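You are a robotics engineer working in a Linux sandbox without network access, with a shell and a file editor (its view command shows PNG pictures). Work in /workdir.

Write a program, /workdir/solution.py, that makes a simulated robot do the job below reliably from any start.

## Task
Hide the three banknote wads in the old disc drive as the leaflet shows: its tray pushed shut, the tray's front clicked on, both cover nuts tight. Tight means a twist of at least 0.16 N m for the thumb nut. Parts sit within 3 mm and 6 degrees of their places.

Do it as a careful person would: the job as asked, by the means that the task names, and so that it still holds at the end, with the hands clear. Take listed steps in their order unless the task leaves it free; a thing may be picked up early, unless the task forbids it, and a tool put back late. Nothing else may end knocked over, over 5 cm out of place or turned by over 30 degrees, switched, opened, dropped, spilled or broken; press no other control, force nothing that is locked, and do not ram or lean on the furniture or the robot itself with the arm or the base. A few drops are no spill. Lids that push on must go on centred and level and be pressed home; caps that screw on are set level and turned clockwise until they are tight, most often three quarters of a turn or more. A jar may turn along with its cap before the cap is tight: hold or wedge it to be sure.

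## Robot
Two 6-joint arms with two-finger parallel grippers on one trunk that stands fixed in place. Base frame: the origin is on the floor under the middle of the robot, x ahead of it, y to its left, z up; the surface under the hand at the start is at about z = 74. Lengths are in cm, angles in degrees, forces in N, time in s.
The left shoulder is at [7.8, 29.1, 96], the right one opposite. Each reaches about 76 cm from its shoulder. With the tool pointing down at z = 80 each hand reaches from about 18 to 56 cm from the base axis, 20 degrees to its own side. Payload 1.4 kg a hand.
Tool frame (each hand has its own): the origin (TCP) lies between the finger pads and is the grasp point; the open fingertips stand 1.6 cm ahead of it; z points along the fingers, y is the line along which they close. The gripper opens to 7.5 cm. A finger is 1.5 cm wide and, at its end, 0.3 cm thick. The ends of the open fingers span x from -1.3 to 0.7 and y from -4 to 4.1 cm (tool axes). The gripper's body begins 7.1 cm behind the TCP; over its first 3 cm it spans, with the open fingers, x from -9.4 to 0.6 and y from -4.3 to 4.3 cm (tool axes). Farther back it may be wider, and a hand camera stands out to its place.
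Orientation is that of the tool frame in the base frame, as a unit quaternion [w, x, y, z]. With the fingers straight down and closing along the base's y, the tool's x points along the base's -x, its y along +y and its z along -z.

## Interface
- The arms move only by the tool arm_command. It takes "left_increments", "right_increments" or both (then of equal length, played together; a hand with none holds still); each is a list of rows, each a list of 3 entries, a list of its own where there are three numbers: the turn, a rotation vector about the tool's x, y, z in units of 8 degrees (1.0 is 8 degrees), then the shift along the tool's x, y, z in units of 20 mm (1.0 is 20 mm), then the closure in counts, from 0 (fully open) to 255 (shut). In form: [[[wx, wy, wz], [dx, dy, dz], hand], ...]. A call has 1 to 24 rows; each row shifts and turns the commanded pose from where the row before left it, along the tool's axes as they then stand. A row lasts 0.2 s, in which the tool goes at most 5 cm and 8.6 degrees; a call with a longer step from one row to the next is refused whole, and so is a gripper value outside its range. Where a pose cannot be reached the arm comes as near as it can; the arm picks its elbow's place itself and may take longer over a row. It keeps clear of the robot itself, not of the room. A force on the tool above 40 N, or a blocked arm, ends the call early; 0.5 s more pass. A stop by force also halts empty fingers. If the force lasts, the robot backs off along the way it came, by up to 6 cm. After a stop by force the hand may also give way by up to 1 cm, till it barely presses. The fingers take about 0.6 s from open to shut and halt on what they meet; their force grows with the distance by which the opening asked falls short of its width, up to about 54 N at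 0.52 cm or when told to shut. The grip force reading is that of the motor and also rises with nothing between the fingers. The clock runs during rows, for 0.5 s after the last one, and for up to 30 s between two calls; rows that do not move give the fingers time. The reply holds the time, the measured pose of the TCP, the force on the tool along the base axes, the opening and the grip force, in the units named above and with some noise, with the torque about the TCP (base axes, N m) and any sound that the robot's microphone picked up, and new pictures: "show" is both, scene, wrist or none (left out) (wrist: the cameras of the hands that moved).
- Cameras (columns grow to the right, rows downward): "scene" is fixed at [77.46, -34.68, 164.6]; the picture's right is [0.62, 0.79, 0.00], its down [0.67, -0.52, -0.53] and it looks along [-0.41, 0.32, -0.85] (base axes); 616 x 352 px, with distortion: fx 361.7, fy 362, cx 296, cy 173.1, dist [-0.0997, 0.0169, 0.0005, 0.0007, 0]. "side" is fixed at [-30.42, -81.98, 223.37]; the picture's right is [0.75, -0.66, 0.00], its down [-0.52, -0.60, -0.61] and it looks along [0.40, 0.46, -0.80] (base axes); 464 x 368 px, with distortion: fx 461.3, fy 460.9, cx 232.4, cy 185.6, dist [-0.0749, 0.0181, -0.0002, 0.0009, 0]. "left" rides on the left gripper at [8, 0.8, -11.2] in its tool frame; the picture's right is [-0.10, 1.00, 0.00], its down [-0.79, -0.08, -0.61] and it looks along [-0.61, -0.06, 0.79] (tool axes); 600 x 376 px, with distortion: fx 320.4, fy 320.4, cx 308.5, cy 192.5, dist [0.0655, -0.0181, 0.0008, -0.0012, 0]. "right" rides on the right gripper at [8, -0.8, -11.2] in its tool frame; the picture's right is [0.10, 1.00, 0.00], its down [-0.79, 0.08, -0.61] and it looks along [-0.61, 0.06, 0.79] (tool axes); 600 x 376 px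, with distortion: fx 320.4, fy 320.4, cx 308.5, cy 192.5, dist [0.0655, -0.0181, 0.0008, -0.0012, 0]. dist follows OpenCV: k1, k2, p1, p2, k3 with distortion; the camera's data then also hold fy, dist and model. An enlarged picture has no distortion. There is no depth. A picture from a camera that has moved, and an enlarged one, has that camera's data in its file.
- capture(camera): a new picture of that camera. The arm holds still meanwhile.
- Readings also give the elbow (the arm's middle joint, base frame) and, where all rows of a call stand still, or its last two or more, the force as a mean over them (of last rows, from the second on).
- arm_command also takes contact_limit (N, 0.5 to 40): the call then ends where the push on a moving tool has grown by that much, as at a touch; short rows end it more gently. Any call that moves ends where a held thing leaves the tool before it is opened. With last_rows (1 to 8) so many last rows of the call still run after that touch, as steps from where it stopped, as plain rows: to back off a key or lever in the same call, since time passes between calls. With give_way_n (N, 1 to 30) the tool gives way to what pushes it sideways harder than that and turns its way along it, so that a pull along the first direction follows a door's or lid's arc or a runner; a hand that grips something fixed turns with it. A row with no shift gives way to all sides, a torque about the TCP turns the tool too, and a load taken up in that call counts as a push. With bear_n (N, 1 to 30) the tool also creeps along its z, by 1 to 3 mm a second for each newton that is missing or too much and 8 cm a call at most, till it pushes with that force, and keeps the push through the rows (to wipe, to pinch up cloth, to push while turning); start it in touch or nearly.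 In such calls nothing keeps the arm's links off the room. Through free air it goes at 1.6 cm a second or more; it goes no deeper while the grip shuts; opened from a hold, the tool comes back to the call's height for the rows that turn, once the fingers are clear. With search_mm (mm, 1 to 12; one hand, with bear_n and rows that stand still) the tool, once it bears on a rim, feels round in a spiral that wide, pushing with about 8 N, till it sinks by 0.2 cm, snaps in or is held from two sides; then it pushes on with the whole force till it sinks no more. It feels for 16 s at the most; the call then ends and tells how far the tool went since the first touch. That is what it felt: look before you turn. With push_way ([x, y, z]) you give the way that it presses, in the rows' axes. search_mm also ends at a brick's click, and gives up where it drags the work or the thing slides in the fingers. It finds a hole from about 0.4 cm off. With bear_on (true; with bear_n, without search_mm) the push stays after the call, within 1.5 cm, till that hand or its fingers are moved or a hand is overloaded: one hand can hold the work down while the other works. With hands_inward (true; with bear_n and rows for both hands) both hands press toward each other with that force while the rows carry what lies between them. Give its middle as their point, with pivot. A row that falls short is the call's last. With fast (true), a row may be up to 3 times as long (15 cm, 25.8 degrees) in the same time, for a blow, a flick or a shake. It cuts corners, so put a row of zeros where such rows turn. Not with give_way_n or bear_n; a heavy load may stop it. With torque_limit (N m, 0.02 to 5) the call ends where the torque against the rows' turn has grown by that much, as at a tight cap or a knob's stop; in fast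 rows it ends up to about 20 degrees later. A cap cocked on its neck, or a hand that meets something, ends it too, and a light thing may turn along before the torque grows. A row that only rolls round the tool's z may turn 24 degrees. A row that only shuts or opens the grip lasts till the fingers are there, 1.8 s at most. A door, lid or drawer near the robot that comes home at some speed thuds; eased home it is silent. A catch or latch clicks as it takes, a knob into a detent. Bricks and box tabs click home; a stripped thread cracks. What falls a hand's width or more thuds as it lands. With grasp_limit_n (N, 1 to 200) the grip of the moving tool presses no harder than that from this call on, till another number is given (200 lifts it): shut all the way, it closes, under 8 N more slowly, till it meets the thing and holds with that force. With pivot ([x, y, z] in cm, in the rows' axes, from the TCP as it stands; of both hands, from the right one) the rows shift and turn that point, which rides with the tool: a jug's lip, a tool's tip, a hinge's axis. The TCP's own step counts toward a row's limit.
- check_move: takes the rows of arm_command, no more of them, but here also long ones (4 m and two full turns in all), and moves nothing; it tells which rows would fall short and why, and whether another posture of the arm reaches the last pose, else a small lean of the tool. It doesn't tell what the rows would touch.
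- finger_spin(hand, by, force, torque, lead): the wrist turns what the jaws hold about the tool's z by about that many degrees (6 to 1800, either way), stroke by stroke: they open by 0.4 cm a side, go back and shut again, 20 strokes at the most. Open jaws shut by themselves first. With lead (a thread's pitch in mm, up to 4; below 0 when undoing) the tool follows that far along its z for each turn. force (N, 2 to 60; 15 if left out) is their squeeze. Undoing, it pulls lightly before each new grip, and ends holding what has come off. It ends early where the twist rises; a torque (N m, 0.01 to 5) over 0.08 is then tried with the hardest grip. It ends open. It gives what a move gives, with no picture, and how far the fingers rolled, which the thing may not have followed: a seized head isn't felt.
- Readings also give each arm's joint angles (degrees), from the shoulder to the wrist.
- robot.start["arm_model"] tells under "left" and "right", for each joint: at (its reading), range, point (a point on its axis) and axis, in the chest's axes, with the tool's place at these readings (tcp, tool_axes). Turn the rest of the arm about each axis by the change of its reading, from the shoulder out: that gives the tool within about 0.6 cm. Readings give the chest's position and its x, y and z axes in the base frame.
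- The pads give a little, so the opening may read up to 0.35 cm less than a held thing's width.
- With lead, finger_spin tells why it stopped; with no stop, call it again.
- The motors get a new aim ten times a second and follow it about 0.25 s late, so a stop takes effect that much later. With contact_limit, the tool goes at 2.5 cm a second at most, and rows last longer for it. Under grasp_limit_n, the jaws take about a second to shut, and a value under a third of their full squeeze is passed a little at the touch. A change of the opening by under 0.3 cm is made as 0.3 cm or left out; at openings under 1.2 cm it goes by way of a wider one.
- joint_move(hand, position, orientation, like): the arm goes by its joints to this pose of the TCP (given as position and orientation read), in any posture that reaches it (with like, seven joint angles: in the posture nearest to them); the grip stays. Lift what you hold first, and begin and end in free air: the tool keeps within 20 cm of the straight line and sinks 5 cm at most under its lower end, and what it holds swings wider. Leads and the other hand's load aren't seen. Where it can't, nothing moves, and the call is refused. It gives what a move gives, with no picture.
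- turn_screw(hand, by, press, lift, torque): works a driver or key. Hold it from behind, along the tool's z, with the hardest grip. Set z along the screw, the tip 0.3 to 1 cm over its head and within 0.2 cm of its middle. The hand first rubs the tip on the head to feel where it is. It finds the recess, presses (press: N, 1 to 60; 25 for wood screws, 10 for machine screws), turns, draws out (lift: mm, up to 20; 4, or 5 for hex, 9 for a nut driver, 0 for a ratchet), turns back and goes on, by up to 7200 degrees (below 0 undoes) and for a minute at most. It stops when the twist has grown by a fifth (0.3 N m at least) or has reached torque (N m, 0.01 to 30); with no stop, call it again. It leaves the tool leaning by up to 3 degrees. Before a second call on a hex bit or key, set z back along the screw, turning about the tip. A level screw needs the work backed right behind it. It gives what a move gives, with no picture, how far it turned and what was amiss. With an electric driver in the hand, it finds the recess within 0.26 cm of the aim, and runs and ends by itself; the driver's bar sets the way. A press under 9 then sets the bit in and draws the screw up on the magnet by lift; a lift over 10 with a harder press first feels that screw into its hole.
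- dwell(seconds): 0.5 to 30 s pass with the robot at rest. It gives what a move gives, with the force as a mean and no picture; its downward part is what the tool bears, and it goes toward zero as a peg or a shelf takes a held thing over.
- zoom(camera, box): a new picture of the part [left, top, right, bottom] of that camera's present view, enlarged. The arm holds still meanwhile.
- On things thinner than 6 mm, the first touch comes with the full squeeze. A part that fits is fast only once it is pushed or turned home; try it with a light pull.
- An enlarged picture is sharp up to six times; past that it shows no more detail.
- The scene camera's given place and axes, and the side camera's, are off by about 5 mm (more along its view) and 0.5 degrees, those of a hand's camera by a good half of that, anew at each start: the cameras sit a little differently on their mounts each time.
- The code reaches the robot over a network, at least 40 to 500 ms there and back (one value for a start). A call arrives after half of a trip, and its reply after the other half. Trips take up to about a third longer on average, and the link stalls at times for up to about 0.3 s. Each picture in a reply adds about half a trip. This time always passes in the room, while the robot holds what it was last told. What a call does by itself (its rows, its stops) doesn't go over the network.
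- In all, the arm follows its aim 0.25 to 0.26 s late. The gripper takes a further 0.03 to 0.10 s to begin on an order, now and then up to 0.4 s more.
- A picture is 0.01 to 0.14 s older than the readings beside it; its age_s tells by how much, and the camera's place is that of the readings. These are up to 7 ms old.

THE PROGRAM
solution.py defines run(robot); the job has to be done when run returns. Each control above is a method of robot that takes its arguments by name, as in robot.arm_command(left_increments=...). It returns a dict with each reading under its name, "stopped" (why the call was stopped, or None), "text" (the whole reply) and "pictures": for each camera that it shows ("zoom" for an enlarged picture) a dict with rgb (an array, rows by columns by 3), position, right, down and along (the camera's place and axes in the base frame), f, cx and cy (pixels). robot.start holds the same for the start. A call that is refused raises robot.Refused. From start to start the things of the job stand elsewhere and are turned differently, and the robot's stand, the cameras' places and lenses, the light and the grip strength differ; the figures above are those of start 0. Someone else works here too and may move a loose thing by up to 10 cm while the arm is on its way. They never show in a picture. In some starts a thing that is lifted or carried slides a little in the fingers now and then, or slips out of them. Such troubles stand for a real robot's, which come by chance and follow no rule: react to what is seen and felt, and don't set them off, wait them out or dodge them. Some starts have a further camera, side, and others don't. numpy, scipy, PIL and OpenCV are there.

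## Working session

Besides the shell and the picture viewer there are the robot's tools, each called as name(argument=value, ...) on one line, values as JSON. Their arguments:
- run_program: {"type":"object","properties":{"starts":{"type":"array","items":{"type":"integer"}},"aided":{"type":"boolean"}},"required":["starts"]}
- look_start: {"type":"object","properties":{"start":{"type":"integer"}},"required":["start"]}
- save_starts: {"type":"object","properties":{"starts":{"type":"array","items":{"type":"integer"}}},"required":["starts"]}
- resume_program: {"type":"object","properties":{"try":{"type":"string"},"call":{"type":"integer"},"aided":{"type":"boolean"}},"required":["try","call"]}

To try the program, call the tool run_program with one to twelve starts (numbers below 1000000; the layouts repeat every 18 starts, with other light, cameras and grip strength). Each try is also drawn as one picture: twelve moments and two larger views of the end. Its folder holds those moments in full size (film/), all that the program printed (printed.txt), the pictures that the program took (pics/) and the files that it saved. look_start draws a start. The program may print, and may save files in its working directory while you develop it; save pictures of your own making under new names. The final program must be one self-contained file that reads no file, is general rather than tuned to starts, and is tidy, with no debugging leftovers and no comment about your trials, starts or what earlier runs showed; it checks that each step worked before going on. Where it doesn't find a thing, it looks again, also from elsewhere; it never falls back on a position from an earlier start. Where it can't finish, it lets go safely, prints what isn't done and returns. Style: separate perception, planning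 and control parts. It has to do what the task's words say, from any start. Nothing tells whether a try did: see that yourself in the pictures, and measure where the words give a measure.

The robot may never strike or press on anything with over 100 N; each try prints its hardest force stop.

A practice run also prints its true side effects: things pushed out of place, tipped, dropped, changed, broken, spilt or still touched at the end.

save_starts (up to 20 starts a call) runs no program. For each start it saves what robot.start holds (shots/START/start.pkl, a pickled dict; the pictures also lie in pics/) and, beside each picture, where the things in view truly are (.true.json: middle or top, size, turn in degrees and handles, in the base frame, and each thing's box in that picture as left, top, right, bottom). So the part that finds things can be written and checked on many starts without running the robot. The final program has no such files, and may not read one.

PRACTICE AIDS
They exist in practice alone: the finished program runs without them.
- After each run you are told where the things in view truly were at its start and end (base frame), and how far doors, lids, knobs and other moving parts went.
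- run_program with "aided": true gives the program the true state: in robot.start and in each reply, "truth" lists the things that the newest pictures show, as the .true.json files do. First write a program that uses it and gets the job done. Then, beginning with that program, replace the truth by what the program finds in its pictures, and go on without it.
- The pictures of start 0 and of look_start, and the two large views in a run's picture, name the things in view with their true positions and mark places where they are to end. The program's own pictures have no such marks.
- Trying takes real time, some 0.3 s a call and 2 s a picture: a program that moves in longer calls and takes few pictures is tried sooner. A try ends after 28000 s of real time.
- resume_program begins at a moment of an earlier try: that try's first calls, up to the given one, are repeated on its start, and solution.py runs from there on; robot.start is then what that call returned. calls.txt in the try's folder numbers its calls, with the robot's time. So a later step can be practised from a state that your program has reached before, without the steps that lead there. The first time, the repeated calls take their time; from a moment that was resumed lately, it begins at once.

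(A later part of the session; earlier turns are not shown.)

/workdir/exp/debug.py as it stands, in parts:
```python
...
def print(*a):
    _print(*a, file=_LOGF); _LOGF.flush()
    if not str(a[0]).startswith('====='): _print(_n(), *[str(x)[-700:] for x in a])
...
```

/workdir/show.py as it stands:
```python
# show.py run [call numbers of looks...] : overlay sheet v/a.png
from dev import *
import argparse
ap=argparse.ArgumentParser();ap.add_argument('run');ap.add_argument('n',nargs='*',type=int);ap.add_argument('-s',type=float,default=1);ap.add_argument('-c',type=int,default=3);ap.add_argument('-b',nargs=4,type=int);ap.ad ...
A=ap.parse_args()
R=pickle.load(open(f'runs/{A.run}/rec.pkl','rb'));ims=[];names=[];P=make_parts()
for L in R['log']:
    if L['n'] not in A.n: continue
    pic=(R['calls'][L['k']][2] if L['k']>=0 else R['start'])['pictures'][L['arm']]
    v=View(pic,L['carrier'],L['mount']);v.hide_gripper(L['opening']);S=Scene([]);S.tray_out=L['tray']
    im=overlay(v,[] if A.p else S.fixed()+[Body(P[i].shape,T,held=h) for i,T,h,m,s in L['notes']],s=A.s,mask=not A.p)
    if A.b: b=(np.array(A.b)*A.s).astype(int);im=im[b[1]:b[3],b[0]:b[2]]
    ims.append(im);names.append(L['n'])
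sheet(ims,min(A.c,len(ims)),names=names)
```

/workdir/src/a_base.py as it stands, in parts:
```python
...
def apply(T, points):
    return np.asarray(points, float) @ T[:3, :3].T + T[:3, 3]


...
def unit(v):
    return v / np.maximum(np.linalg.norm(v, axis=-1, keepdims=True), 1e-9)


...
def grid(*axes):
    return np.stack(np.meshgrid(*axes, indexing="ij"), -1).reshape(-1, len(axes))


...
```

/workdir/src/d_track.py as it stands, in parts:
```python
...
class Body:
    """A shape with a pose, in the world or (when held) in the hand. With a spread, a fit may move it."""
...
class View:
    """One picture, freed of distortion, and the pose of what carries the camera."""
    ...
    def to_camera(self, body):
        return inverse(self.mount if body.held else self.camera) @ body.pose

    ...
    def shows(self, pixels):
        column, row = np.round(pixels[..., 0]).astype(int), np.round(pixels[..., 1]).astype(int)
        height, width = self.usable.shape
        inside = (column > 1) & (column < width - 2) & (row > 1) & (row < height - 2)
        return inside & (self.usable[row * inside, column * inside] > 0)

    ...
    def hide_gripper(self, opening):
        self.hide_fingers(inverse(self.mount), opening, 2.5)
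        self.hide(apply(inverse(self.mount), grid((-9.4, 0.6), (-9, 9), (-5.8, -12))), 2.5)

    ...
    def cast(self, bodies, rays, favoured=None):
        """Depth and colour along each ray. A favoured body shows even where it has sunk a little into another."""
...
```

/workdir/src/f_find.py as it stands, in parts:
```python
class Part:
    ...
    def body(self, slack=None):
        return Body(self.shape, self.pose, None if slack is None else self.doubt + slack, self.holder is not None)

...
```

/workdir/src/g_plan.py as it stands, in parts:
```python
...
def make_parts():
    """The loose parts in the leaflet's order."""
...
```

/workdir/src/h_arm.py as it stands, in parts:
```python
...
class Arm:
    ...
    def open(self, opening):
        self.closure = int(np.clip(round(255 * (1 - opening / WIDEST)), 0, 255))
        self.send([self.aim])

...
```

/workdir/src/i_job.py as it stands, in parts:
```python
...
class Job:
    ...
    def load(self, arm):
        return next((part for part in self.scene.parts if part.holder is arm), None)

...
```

View /workdir/v/a.png

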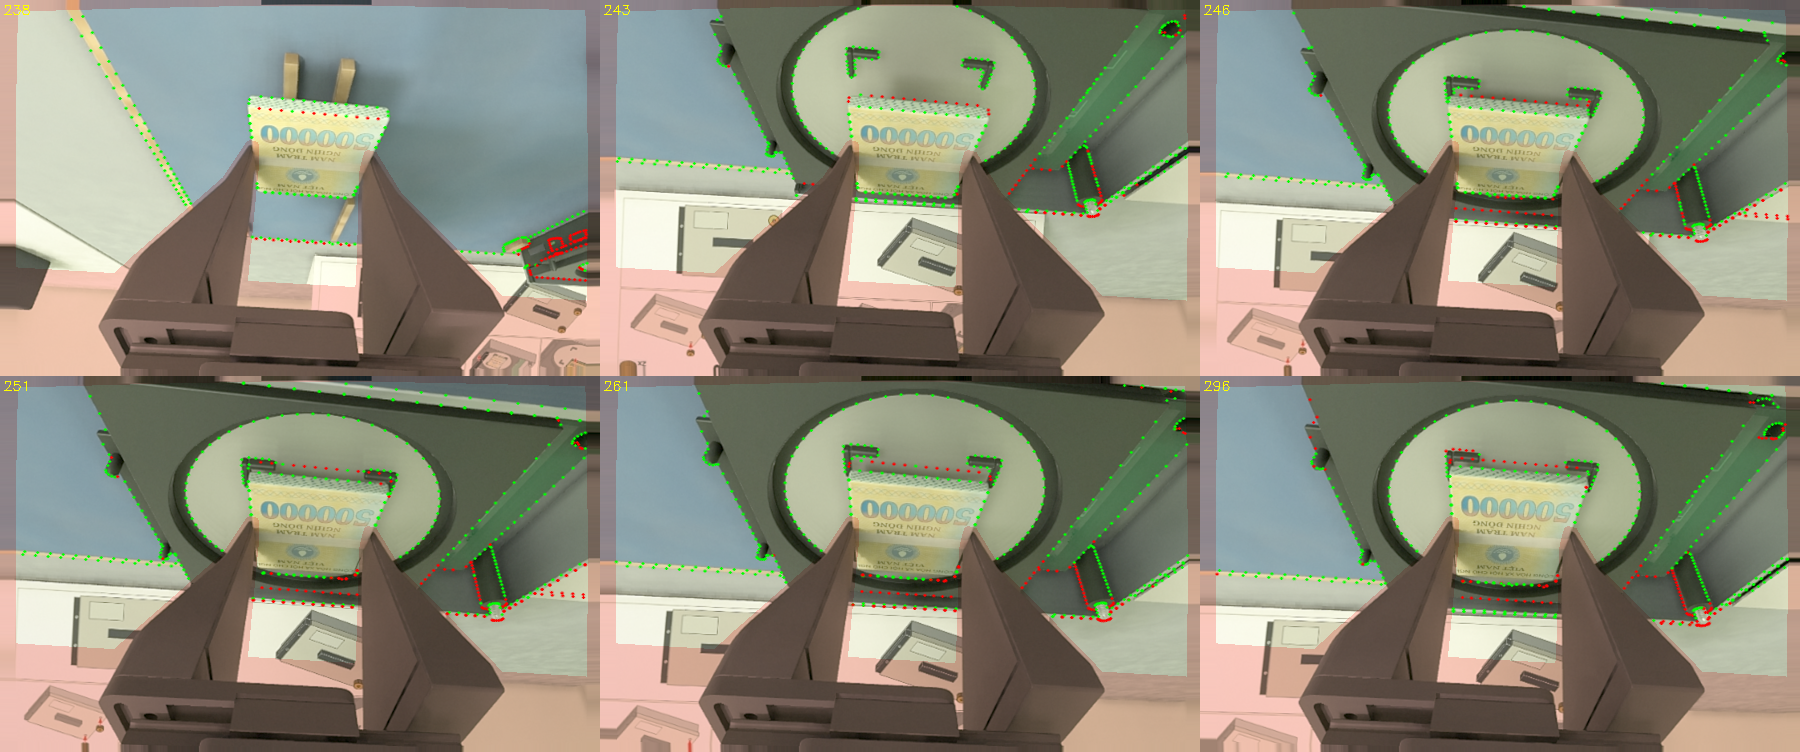

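```bash
cd /workdir && cat src/b_shape.py src/c_models.py; ls runs | tail -30
```

```text
# ======================================================================================================================
# Models
# ======================================================================================================================

HOLE, BLACK, STEEL, BRIGHT = (8, 8, 8), (36, 37, 38), (135, 138, 142), (200, 203, 206)
BLUE, WOOD, TABLE = (66, 94, 130), (180, 138, 88), (142, 144, 148)
BEIGE, WHITE, BRASS = (172, 168, 160), (215, 212, 200), (120, 92, 32)
GREEN, NOTE_GREEN, NOTE_YELLOW = (42, 112, 70), (165, 195, 125), (225, 222, 160)


class Shape:
    """Coloured boxes and upright cylinders, less upright bores."""

    def __init__(self, boxes=(), cylinders=(), bores=()):
        self.low = np.array([[min(r) for r in b[:3]] for b in boxes], float).reshape(-1, 3)
        self.high = np.array([[max(r) for r in b[:3]] for b in boxes], float).reshape(-1, 3)
        self.cylinders = np.array([(x, y, r, *z) for x, y, r, z, _ in cylinders], float).reshape(-1, 5)
        self.bores = np.array([(x, y, r, *z) for x, y, r, z in bores], float).reshape(-1, 5)
        self.colours = np.array([part[-1] for part in (*boxes, *cylinders)], float)
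        self._sample_edges()
        self.corners = grid(*np.c_[self.points.min(0), self.points.max(0)])

    def _sample_edges(self):
        rows, axes = [], np.eye(3)
        for low, high in zip(self.low, self.high):
            size, middle = high - low, (high + low) / 2
            for along in range(3):
                if size[along] < 0.25:
                    continue
                a, b = (along + 1) % 3, (along + 2) % 3
                count = int(np.clip(np.sqrt(size[along]) * 5 - 1.4, 1, 60) + size[along] / 2)
                for sa, sb, t in itertools.product((-1, 1), (-1, 1), (np.arange(count) + 1) / (count + 1) - 0.5):
                    point = middle + size * (axes[along] * t + (axes[a] * sa + axes[b] * sb) / 2)
                    rows.append((point, axes[along] * size[along] / count, axes[a] * sa, axes[b] * sb))
        for rings, side in ((self.cylinders, 1), (self.bores, -1)):
            for x, y, r, z0, z1 in rings:
                count = int(np.sqrt(r) * 8) * 4
                stride = max(0.2, 2 * np.pi * r / count)
                for angle in np.arange(count) * 2 * np.pi / count:
                    out = np.array([np.cos(angle), np.sin(angle), 0])
                    for z, cap in ((z0, -UP), (z1, UP)):
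                        rows.append(((x, y, z) + out * r, np.cross(UP, out) * stride, out * side, cap))
        self.points, self.strides, self.face_a, self.face_b = (np.array(column, float) for column in zip(*rows))

    def outline(self, eye):
        """Points on the outline of each part as seen from eye, the stride along it and the way out of the part."""
        sight = eye - self.points
        facing_a, facing_b = (sight * self.face_a).sum(1) > 0, (sight * self.face_b).sum(1) > 0
        keep = facing_a != facing_b
        points, strides, outs = [self.points[keep]], [self.strides[keep]], [(self.face_a + self.face_b)[keep]]
        for x, y, r, z0, z1 in self.cylinders:
            toward = eye[:2] - (x, y)
            if z1 - z0 > 0.35 and np.hypot(*toward) > 1.5 * r:
                count = int((z1 - z0) / 0.25)
                for side in (-1, 1):
                    angle = np.arctan2(toward[1], toward[0]) + side * np.arccos(r / np.hypot(*toward))
                    out = np.array([np.cos(angle), np.sin(angle), 0])
                    points.append((x, y, 0) + out * r + np.outer(np.linspace(z0, z1, count + 2)[1:-1], UP))
                    strides.append(np.tile(UP * 0.25, (count, 1)))
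                    outs.append(np.tile(out, (count, 1)))
        return np.vstack(points), np.vstack(strides), np.vstack(outs)

    @staticmethod
    def _through_rings(rings, eye, rays):
        offset = (eye[:2] - rings[:, :2]).astype(np.float32)
        a = (rays[:, :2] ** 2).sum(1)[:, None] + 1e-12
        b = rays[:, :2] @ offset.T
        square = b * b - a * ((offset ** 2).sum(1) - rings[:, 2] ** 2)
        root = np.sqrt(np.maximum(square, 0))
        z0, z1 = (rings[:, 3] - eye[2]) / rays[:, 2:], (rings[:, 4] - eye[2]) / rays[:, 2:]
        enter = np.maximum((-b - root) / a, np.minimum(z0, z1))
        return np.where(square > 0, enter, np.inf), np.minimum((-b + root) / a, np.maximum(z0, z1))

    def cast(self, eye, rays):
        """Distance to the first surface along each ray, and its colour."""
        rays = np.where(abs(rays) < 1e-7, 1e-7, rays).astype(np.float32)
        enter, leave = -np.inf, np.inf
        for axis in range(3):
            a = np.float32(self.low[:, axis] - eye[axis]) / rays[:, axis, None]
            b = np.float32(self.high[:, axis] - eye[axis]) / rays[:, axis, None]
            enter, leave = np.maximum(enter, np.minimum(a, b)), np.minimum(leave, np.maximum(a, b))
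        rings = self._through_rings(self.cylinders, eye, rays)
        enter, leave = np.hstack([enter, rings[0]]), np.hstack([leave, rings[1]])
        for start, end in zip(*(t.T[:, :, None] for t in self._through_rings(self.bores, eye, rays))):
            enter = np.where((enter > start - 1e-3) & (enter < end), end + 1e-3, enter)
        depth = np.where((enter < leave) & (enter > 0), enter, np.inf)
        return depth.min(1), self.colours[depth.argmin(1)]

    def distance(self, points):
        """Signed distance from each point to the shape, measured along the axes."""
        def to_rings(rings):
            aside = np.linalg.norm(points[:, None, :2] - rings[:, :2], axis=2) - rings[:, 2]
            return np.maximum(aside, np.maximum(rings[:, 3] - points[:, 2:], points[:, 2:] - rings[:, 4]))

        to_boxes = np.maximum(self.low - points[:, None], points[:, None] - self.high).max(2)
        nearest = np.hstack([to_boxes, to_rings(self.cylinders)]).min(1)
        return np.maximum(nearest, -to_rings(self.bores + (0, 0, 0, 0, 9)).min(1, initial=np.inf))


def brackets(y, half, arm, thickness, z, colour):
    """Four corner brackets round a pocket with these half sizes."""
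    boxes = []
    for a, b in CORNERS:
        inner, outer = np.array(half) * (a, b), np.add(half, thickness) * (a, b)
        boxes.append(((inner[0], outer[0]), (y + inner[1] - b * arm, y + outer[1]), z, colour))
        boxes.append(((inner[0] - a * arm, inner[0]), (y + inner[1], y + outer[1]), z, colour))
    return boxes


def wall(x, y):
    return [(x, y, (0, 4.12), STEEL), (x, y, (4.12, 4.14), BRIGHT)]


def wad(height, colour):
    """A stack of notes: shaded sides under a brighter top note."""
    x, y = (-3.24, 3.24), (-2.54, 2.54)
    return Shape([(x, y, (0, height - 0.02), np.multiply(colour, (0.62, 0.72, 0.62))), (x, y, (height - 0.02, height), colour)])


TABLE_TOP, BOARD_THICKNESS = 74.0, 0.8
BOARD_X, BOARD_Y = (-18.48, 11.48), (-43.0, 37.0)
POCKETS, STUDS, STUD_TOP = (-4.4, 2.6), [(-5.2, 8.7), (5.2, 8.7)], 5.1
THREAD_LENGTH, THREAD_PITCH = 0.6, 0.1
TRAY_TRAVEL, TRAY_MIDDLE, TRAY_FACE = 12.5, -3.12, -10.0

BOARD = Shape([(BOARD_X, BOARD_Y, (-BOARD_THICKNESS, -0.02), WOOD),
               (np.add(BOARD_X, (0.56, -0.56)), np.add(BOARD_Y, (0.56, -0.56)), (-0.1, 0), BLUE),
               *(((a * 7.35, a * 8.15), (b * 7.6, b * 10.05), (0, 0.8), WOOD) for a, b in CORNERS),
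               *(((a * 5.4, a * 8.15), (b * 10.05, b * 10.85), (0, 0.8), WOOD) for a, b in CORNERS)])
DRIVE = Shape([((-7.3, 7.3), (-10, 10), (0, 0.26), STEEL), *wall((-7.3, 7.3), (9.73, 10)),
               *(box for a in SIDES for box in wall((a * 7.03, a * 7.3), (-10, 10))),
               *(((a * 6.23, a * 7.03), (-9.9, 4.2), (2.47, 2.72), BLACK) for a in SIDES),
               *(box for y in POCKETS for box in brackets(y, (3.36, 2.66), 1.2, 0.25, (0.26, 0.81), BLACK))],
              [*((a * 4.8, y, 0.49, (0.26, 1.5), BLACK) for a in SIDES for y in (-7.8, 6.6)),
               (-4.8, 6.6, 0.2, (1.5, 2.0), BLACK), (4.8, -7.8, 0.2, (1.5, 2.0), BLACK),
               *((x, y, 0.68, (0.26, 4.2), BLACK) for x, y in STUDS),
               *((x, y, 0.29, (4.2, STUD_TOP), BRIGHT) for x, y in STUDS)])
TRAY = Shape([((-6.39, 6.39), (TRAY_FACE, 3.77), (2.82, 3.64), BLACK),
              ((-4, 4), (-10.9, TRAY_FACE), (2.84, 3.04), BLACK)],
             [(a * 3.0, -10.55, 0.21, (3.04, 3.85), BLACK) for a in SIDES], [(0, TRAY_MIDDLE, 6.13, (3.0, 3.64))])
TRAY_BED = Shape(brackets(TRAY_MIDDLE, (3.33, 2.62), 0.97, 0.25, (3.05, 3.35), BLACK),
                 [(0, TRAY_MIDDLE, 5.6, (3.02, 3.05), BEIGE)])
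THICK_WAD, SLIM_WAD = wad(1.07, NOTE_GREEN), wad(0.58, NOTE_YELLOW)
CARD = Shape([((-5.6, 5.6), (-8, 8), (0, 0.17), GREEN),
              *(((a * 0.8, a * 2.8), (-a * 3.81, -a * 5.81), (0.17, 0.33), BLACK) for a in SIDES),
              *(((a * 3.53, a * 4.19), (a * 3.04, a * 5.59), (0.17, 0.56), WHITE) for a in SIDES)],
             [(0, 0, 1.4, (0.17, 1.1), GREEN), (0, 0, 1.4, (1.1, 1.12), BRIGHT)],
             [(a * 4.8, -a * 7.2, 0.3, (0, 0.17)) for a in SIDES])
COVER = Shape([((-7.56, 7.56), (-10.12, 10.12), (1.2, 1.4), BEIGE), ((-0.91, 0.91), (-4.04, 4.29), (1.4, 2.58), BLACK),
               *(((a * 7.35, a * 7.56), (-10.12, 10.12), (0, 1.2), BEIGE) for a in SIDES),
               ((-7.56, 7.56), (9.91, 10.12), (0, 1.2), BEIGE)],
              bores=[(x, 8.59, 0.41, (1.2, 1.4)) for x, _ in STUDS])
FRONT = Shape([((0.45, 0.6), (-7.15, 7.15), (-0.76, 0.76), BLACK), ((-0.6, 0.45), (-4.12, 4.12), (-0.4, 0.76), BLACK),
               *(((-0.6, 0.45), (a * 4.12, a * 7.15), (-0.76, 0.76), BLACK) for a in SIDES),
               ((0.6, 0.61), (-6, 6), (-0.11, 0.11), BRIGHT)],
              [(-0.1, a * 3.0, 0.27, z, HOLE) for a in SIDES for z in ((-0.405, -0.4), (0.76, 0.765))])
NUT = Shape(cylinders=[(0, 0, 0.62, (0, 0.4), BRASS), (0, 0, 1.16, (0.4, 1.39), BRASS), (0, 0, 0.33, (1.46, 1.47), BLACK)])
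UPRIGHT, UPSIDE_DOWN = pose((0, 0, 0.76)), pose((0, 0, 0.76), turn(y=180))
FACE_UP, FACE_DOWN = pose((0, 0, 0.6), turn(y=-90)), pose((0, 0, 0.6), turn(y=90))
GROUND = Shape([((-300, 300), (-300, 300), (-1.0, -0.9), BLUE)])

# A finger in tool axes, with y counted outward from its pad: its outline seen from the hand's camera, and
# cross sections given as z, front x, back x and thickness.
FINGER_OUTLINE = np.array([(0.7, 2.42, -5.4), (0.68, 0.74, -1.35), (0.64, 0.27, 1.4), (0.64, 0, 1.4),
                           (-0.46, 0, 1.4), (-1.72, 0, 0.01), (-2.55, 0.06, -0.9), (-4.12, 0.17, -2.7)])
FINGER_SECTIONS = np.array([(1.53, 0.64, -0.46, 0.27), (-1.35, 0.68, -2.95, 0.74), (-5.4, 0.7, -7.2, 2.42),
                            (-7.1, 0.7, -9.4, 3.0)])
HAND_POINTS = np.vstack([grid((-9.4, -4.4, 0.6), (-4.3, 0, 4.3), (-7.1, -10.1)),
                         grid((6.0,), (-3, 0, 3), (-12.5,)), grid((10.0,), (-3, 0, 3), (-9.5, -12.5))])
HAND_OUTLINE = np.vstack([grid((0.6,), (-4, 4), (1.5,)), grid((-8, -4.4, 0.6), (-5.9, 5.9), (-4, -10)),
                          grid((9.6,), (-3, 3), (-10.5, -12.5))])
PAD_MIDDLE, CAMERA_PLACE = np.array([0.0, 0.0, 1.1]), np.array([8.0, 0.0, -11.2])
WIDEST = 7.49


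def finger_points(opening, side, heights):
    """Corners of one finger's cross sections at these places along the tool."""
    front, back, thickness = (np.interp(-heights, -FINGER_SECTIONS[:, 0], column) for column in FINGER_SECTIONS.T[1:])
    return np.vstack([np.c_[back + (front - back) * share, side * (opening / 2 + thickness * out), heights]
                      for share in (0, 0.5, 1) for out in (0, 1)])


def gripper_points(opening):
    heights = np.r_[FINGER_SECTIONS[0, 0] - np.arange(10) * 0.5, -4.2, -5.4]
    return np.vstack([*(finger_points(opening, side, heights) for side in SIDES), HAND_POINTS])


def room_from_trunk(tools):
    """How far a hand at these poses (base frame) stays from the robot's bench and from the arms' columns on it."""
    x, y, z = np.moveaxis(tools[:, :3, :3] @ HAND_OUTLINE.T + tools[:, :3, 3:], 1, 0)
    return np.minimum(np.maximum(x - 17.3, z - 85.5), np.maximum(np.hypot(x - 6, abs(y) - 30) - 6.6, z - 103.3)).min(1)


class Kinematics:
    """One arm: a turning base, three parallel joints and two wrist joints whose axes cross."""

    def __init__(self, model, chest):
        self.used = [k for k, (low, high) in enumerate(model["range"]) if high > low]
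        self.limits = np.array(model["range"])[self.used]
        self.zero = np.array(model["at"])[self.used]
        self.axes = unit(np.array(model["axis"])[self.used]) @ chest[:3, :3].T
        self.points = apply(chest, np.array(model["point"])[self.used])
        self.tool = chest @ pose(model["tcp"], Rotation.from_matrix(np.transpose(model["tool_axes"])).as_matrix())
        straight = np.r_[self.zero[:4], self.limits[4].mean(), self.zero[5]]
        (self.tool, self.axes, self.points), self.zero = self.chain(straight), straight
        self.wrist = self.points[5] + self.axes[5] * ((self.points[4] - self.points[5]) @ self.axes[5])
        self.out = np.cross(self.axes[1], UP)
        links = np.diff(np.vstack([self.points[:4], self.wrist]), axis=0)
        self.links = links @ self.out - 1j * links[:, 2]
        self.straight_elbow = self.zero[2] - np.degrees(np.angle(self.links[2] / self.links[1]))

    def chain(self, joints):
        """The tool's pose, the joints' axes and a point on each, for one posture or an array of them."""
        angles = np.radians(joints - self.zero)
        turns = Rotation.from_rotvec((self.axes * angles[..., None]).reshape(-1, 3)).as_matrix()
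        links = np.zeros((*angles.shape, 4, 4))
        links[..., :3, :3], links[..., 3, 3] = turns.reshape(*angles.shape, 3, 3), 1
        links[..., :3, 3] = self.points - np.einsum("...ij,...j->...i", links[..., :3, :3], self.points)
        for k in range(1, 6):
            links[..., k, :, :] = links[..., k - 1, :, :] @ links[..., k, :, :]
        axes, points = (np.einsum("...ij,...j->...i", links[..., :3, :3], v) for v in (self.axes, self.points))
        return links[..., 5, :, :] @ self.tool, axes, points + links[..., :3, 3]

    def forward(self, joints):
        return self.chain(joints)[0]

    def jacobian(self, joints):
        """The tool's twist, along its own axes, for one degree of each joint."""
        tool, axes, points = self.chain(joints)
        return np.vstack([tool[:3, :3].T @ np.radians(np.cross(axes, tool[:3, 3] - points)).T, tool[:3, :3].T @ axes.T])

    def solve(self, tool):
        """Joint angles for one tool pose or an array of them; a pose out of reach gets a straight elbow."""
        motion = tool.reshape(-1, 4, 4) @ inverse(self.tool)
        wrist = motion[:, :3, :3] @ self.wrist + motion[:, :3, 3] - self.points[0]
        base = np.arctan2(wrist @ np.cross(self.axes[0], self.out), wrist @ self.out)
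        frame = self.axes[[4, 1, 5]]
        rest = Rotation.from_rotvec(-base[:, None] * self.axes[0]).as_matrix() @ motion[:, :3, :3]
        pitch, swing, roll = Rotation.from_matrix(frame @ rest @ frame.T).as_euler("YXZ").T
        offset, upper, fore, hand = self.links
        span = np.hypot(wrist[:, 0], wrist[:, 1]) - 1j * wrist[:, 2] - offset - hand * np.exp(1j * pitch)
        cosine = (abs(span) ** 2 - abs(upper) ** 2 - abs(fore) ** 2) / (2 * abs(upper * fore))
        elbow = np.arccos(np.clip(cosine, -1, 1)) - np.angle(fore / upper)
        shoulder = np.angle(span / (upper + fore * np.exp(1j * elbow)))
        joints = self.zero + np.degrees(np.c_[base, shoulder, elbow, pitch - shoulder - elbow, swing, roll])
        middle = self.limits.mean(1)
        return (middle + wrap(joints - middle)).reshape(*tool.shape[:-2], 6)

    def room(self, joints):
        """How far, in degrees, the postures are from each joint's limit or from a straight elbow."""
        low = np.where(np.arange(6) == 2, self.straight_elbow + 14, self.limits[:, 0])
        return np.minimum(joints - low, self.limits[:, 1] - joints)

    def weight_torques(self, joints):
        """Rough torques (N m) of the links' weights about the joints."""
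        tool, axes, points = self.chain(joints)
        masses = ((1, 1.2, points[..., 1:3, :].mean(-2)), (2, 1.0, points[..., 2:4, :].mean(-2)),
                  (3, 0.4, points[..., 3, :]), (5, 1.0, tool[..., :3, :] @ (-4.4, 0, -13, 1)))
        return sum(0.0981 * mass * (np.cross(centre[..., None, :] - points, -UP) * axes).sum(-1) * (np.arange(6) <= link)
                   for link, mass, centre in masses)

016_start0
016_start12
017_start0
017_start12
018_start12
019_start12
020_start12
021_start12
022_start12
023_start12
024_start12
025_start12
026_start0
026_start1
026_start10
027_start1
028_start1
028_start10
028_start11
028_start4
029_start1
029_start10
029_start12
029_start13
029_start2
029_start4
030_start37
030_start40
030_start46
030_start49
```

```bash
cd /workdir && cat > t_still.py <<'E'
# for consecutive looks with a held part: likeness of its pixels, and the in-hand shift of the fit
from dev import *
import sys
P=make_parts()
def likeness(v0,v1,body):
    pixels=v1.pixels(apply(v1.to_camera(body),body.shape.corners))
    lo,hi=np.clip(pixels.min(0),0,(599,375)),np.clip(pixels.max(0),0,(599,375))
    pixels=grid(*np.linspace(lo,hi,70).T)
    own=v0.shows(pixels)&v1.shows(pixels)
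    for d in ((3,0),(-3,0),(0,3),(0,-3)):
        rays=unit(np.c_[(pixels+d-v1.centre)/v1.focal,np.ones(len(pixels))])
        own&=np.isfinite(v1.cast([body],rays)[0])
    out=[]
    for v in (v0,v1):
        g=np.log(v.smooth+8)
        g=cv2.GaussianBlur(g,(0,0),0.8)-cv2.GaussianBlur(g,(0,0),2.0)
        out.append(cv2.remap(g,pixels[None].astype(np.float32),None,cv2.INTER_LINEAR)[0][own].ravel())
    a,b=out
    return a@b/np.sqrt((a@a)*(b@b)+1e-9),own.sum()
for run in sys.argv[1:]:
    R=pickle.load(open(f'runs/{run}/rec.pkl','rb'));last={}
    print('==',run);line_='';cur=None
    for L in R['log']:
        if L['k']<0: continue
        held=[n for n in L['notes'] if n[2]]
        if not held: last.pop(L['arm'],None); continue
        i,T,h,m,s=held[0]
        v=View(R['calls'][L['k']][2]['pictures'][L['arm']],L['carrier'],L['mount']);v.hide_gripper(L['opening'])
        if L['arm'] in last and last[L['arm']][0]==i:
            _,T0,v0=last[L['arm']]
            c,n=likeness(v0,v,Body(P[i].shape,T0,held=True))
            d=abs(apply(T,P[i].shape.corners)-apply(T0,P[i].shape.corners)).max()
            line_+=f" {L['n']}:{c:.2f}/{m:.2f}/{d:.2f}"
        else:
            if line_: print(line_)
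            line_=f"{P[i].name[:9]:9} ({m:.2f})"
        last[L['arm']]=(i,T,v)
    print(line_)
E
OMP_NUM_THREADS=1 python3 t_still.py 030_start49 030_start37 030_start46 030_start40 | cut -c1-700
```

```text
== 030_start49
thick wad (0.82) 21:0.97/0.87/0.02 23:1.00/0.88/0.01 25:0.98/0.86/0.01 35:0.90/0.87/0.01 46:0.94/0.75/0.01
thick wad (0.70) 77:0.89/0.78/0.01 79:0.98/0.77/0.00 81:0.97/0.67/0.01 92:0.95/0.70/0.01 103:0.99/0.71/0.00
circuit c (0.81) 147:0.97/0.74/0.01 151:0.98/0.66/0.01 155:0.98/0.57/0.01 158:0.99/0.59/0.00 164:0.99/0.59/0.00 169:0.99/0.59/0.00
slim wad  (0.83) 240:0.95/0.58/0.19 243:0.74/0.76/0.13 246:0.98/0.80/0.02 251:0.99/0.61/0.60 261:0.56/0.57/0.14 275:0.17/0.50/0.29 277:0.99/0.55/0.05 281:0.97/0.76/0.01 285:0.86/0.73/0.02 296:0.90/0.57/0.60 307:0.41/0.76/0.21 321:0.80/0.59/0.38 323:0.56/0.70/0.63 338:0.31/0.51/0.03 340:0.69/0.45/0.03 354:0.67/0.61/0.06 356:0.77/0.69/0.03 370:0.72/0.56/0.02 372:0.89/0.75/0.32 376:-0.02/0.59/0.26 378:0.70/0.69/0.03 382:0.63/0.73/0.02 384:0.79/0.69/0.01 391:0.95/0.80/0.01 393:0.94/0.76/0.01 404:0.92/0.81/0.00 406:0.79/0.53/0.39 408:0.94/0.76/0.41 413:0.80/0.77/0.02 417:0.83/0.72/0.02 428:0.94/0.75/0.01 442:0.85/0.74/0.02 444:0.89/0.50/0.03 446:0.91/0.80/0.35
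== 030_start37
thick wad (0.95) 18:0.99/0.88/0.03 20:1.00/0.88/0.01 23:1.00/0.90/0.02 25:1.00/0.91/0.01
thick wad (0.84) 60:0.99/0.83/0.04 62:0.99/0.81/0.03 64:0.99/0.86/0.02
circuit c (0.84) 91:0.96/0.67/0.02 94:0.99/0.72/0.04 98:0.99/0.65/0.02 100:0.98/0.57/0.02 102:0.99/0.57/0.01
slim wad  (0.71) 183:0.84/0.78/0.36 185:0.99/0.80/0.01 188:0.95/0.72/0.02 192:0.99/0.72/0.01 196:0.98/0.71/0.01
tray fron (0.72) 236:0.45/0.93/2.20
tray fron (0.71) 252:0.61/0.76/0.03
tray fron (0.79) 293:0.82/0.69/0.02 297:0.98/0.71/0.01 300:0.98/0.65/0.02 302:0.97/0.67/0.01 306:0.98/0.68/0.01 315:0.98/0.64/0.01 316:0.99/0.64/0.02
cover     (0.93) 365:0.84/0.92/0.04 368:0.89/0.92/0.01 371:0.89/0.92/0.02 374:0.89/0.89/0.02 379:0.88/0.90/0.00
thumb nut (0.58) 413:0.67/0.88/0.01 415:0.98/0.86/0.00 417:0.97/0.87/0.01 419:0.97/0.87/0.00 422:0.99/0.88/0.00
thumb nut (0.89) 614:0.51/0.76/0.01 616:0.97/0.76/0.00 618:0.97/0.72/0.00 622:0.98/0.75/0.00 625:0.99/0.76/0.00
== 030_start46
thick wad (0.84) 27:0.95/0.76/0.02 29:0.98/0.71/0.01 31:0.92/0.55/0.00
thick wad (0.82) 63:0.97/0.87/0.02
thick wad (0.87) 89:0.98/0.86/0.02 92:0.99/0.83/0.01 94:0.99/0.78/0.01 98:1.00/0.79/0.01
circuit c (0.87) 132:0.95/0.69/0.02 134:0.97/0.68/0.01 137:0.96/0.64/0.01 141:0.96/0.60/0.01 143:0.97/0.59/0.00 145:0.97/0.58/0.01
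slim wad  (0.86) 218:0.96/0.71/0.03 221:0.98/0.76/0.02 224:0.98/0.71/0.01 226:0.99/0.71/0.01
tray fron (0.90) 267:0.96/0.91/0.01
tray fron (0.73) 285:0.56/0.78/0.02
tray fron (0.71) 320:0.71/0.64/0.01 322:0.95/0.69/0.01 324:0.95/0.64/0.01 326:0.94/0.76/0.02
cover     (0.92) 387:0.98/0.92/0.00
cover     (0.78) 418:0.89/0.85/0.03 422:0.98/0.91/0.02 427:0.91/0.87/0.03 429:0.96/0.90/0.02 440:0.98/0.88/0.01 450:0.98/0.90/0.01
thumb nut (0.84) 494:0.74/0.80/0.01 498:0.99/0.81/0.01 500:0.99/0.81/0.01 511:0.99/0.81/0.01 513:0.99/0.82/0.01
thumb nut (0.66) 721:0.79/0.79/0.02 726:0.98/0.79/0.01 729:0.99/0.78/0.01
== 030_start40
thick wad (0.75) 25:0.89/0.80/0.02 27:0.97/0.74/0.01 30:0.92/0.67/0.02 41:0.97/0.68/0.01
thick wad (0.86) 64:0.97/0.86/0.01 66:0.99/0.83/0.01 70:0.99/0.76/0.01 75:0.99/0.79/0.01 82:1.00/0.77/0.00
circuit c (0.71) 113:0.92/0.75/0.03 119:0.92/0.54/0.01 123:0.90/0.67/0.02 127:0.76/0.58/0.01 131:0.74/0.56/0.01 142:0.81/0.57/0.01 169:0.69/0.63/0.07 171:0.93/0.64/0.03 179:0.89/0.67/0.05 182:0.89/0.64/0.01
slim wad  (0.68) 269:0.89/0.43/0.18 271:0.93/0.35/0.17 274:0.82/0.69/0.02 284:0.96/0.74/0.03 286:0.97/0.76/0.01
tray fron (0.79) 317:0.79/0.84/0.02 319:0.92/0.86/0.01 322:0.93/0.87/0.01 324:0.94/0.87/0.01 335:0.93/0.88/0.01
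cover     (0.86) 389:0.98/0.67/0.03 393:0.99/0.84/0.01 398:0.98/0.83/0.01 402:0.98/0.88/0.03
thumb nut (0.89) 437:0.77/0.89/0.01 439:0.95/0.90/0.01 442:0.93/0.82/0.01 445:0.97/0.83/0.01
thumb nut (0.79) 627:0.64/0.78/0.02 630:0.99/0.84/0.02 633:0.98/0.86/0.01 635:0.99/0.83/0.01 639:1.00/0.81/0.01
```

```bash
cd /workdir && grep -n "look" runs/030_start37/log.txt | sed -n 1,200p | grep -E "^ *[0-9]+: *(18[0-9]|19[0-9]|23[0-9]) " | cut -c1-200; OMP_NUM_THREADS=1 python3 show.py 030_start37 181 183 185 196 -c 4 -s 2 -b 190 40 430 240; cp v/a.png v/b.png; grep -E "^ *(26[0-9]|27[0-9]) .*look" runs/030_start40/log.txt | cut -c1-200;  OMP_NUM_THREADS=1 python3 show.py 030_start40 267 269 271 274 -c 4 -s 2 -b 190 40 430 240
```

```text
118: 181        look right 0.69 [-0.01  0.01 -0.01  0.03  0.02  0.04] wad*:0.71/75[-11.14 -33.01 3.09 y0.1 t3.2] nut:0.63/18
123: 183        look right 0.76 [ 0.04 -0.17  0.01 -0.19 -0.02 -0.05] card:0.67/46 wad*:0.78/72[0.47 -2.89 6.08 y0.0 t4.4] cover:0.84/25
125: 185        look right 0.76 [ 0.    0.14 -0.01  0.2  -0.09  0.19] card:0.72/46 wad*:0.80/72[0.02 -2.98 5.20 y0.1 t0.5] cover:0.84/24
127: 188        look right 0.74 [ 0.01 -0.04 -0.01 -0.12 -0.03 -0.  ] card:0.73/44 wad*:0.72/72[-0.03 -3.20 3.42 y-0.2 t0.5] cover:0.70/17
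129: 192        look right 0.73 [-0.   -0.01  0.03  0.01 -0.03 -0.01] card:0.73/42 wad*:0.72/72[-0.19 -3.30 3.49 y0.0 t0.7] cover:0.73/18
131: 196        look right 0.73 [-0.05  0.01 -0.01 -0.04  0.04  0.12] card:0.70/44 wad*:0.71/72[-0.02 -3.16 3.65 y-0.1 t0.3] cover:0.72/19
158: 233            look right 0.67 [-0.02 -0.02  0.   -0.05  0.05 -0.03] card:0.39/5 wad:0.85/13 front*:0.72/56[-15.89 -0.57 3.34 y59.7 t91.0] nut:0.81/41
160: 236          look right 0.68 [-0.16 -0.06 -0.09 -0.08  0.04  0.41] card:0.67/56 front*:0.93/40[0.98 13.39 11.24 y-65.0 t38.6] cover:0.79/57
161: 239          look left 0.72 [-0.02 -0.12  0.19 -0.32 -0.18 -0.28] card:0.21/27 cover:0.96/132
 260        look right 0.60 [-0.   -0.09  0.02 -0.08 -0.05 -0.11] wad:0.00/1 card:0.02/15 wad:0.84/94[-10.95 -32.97 0.68 y-0.0 t0.1]
 266        look right 0.53 [-0.02  0.   -0.01  0.05  0.06  0.01] wad:0.00/0 card:0.00/11 wad*:0.68/73[-10.67 -32.85 3.52 y0.1 t0.6]
 269        look right 0.61 [ 0.04 -0.17 -0.11 -0.13  0.09 -0.03] card:0.53/22 wad*:0.43/73[-0.30 -3.02 6.39 y0.4 t0.8] cover:0.64/9
 271        look right 0.59 [ 0.08  0.    0.1   0.15 -0.14 -0.02] card:0.46/19 wad*:0.35/73[-0.13 -3.09 5.03 y0.2 t0.0]
 274        look right 0.58 [-0.06  0.02 -0.11  0.03  0.08  0.05] card:0.24/18 wad*:0.69/73[-0.16 -3.14 3.49 y0.3 t0.5]
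```

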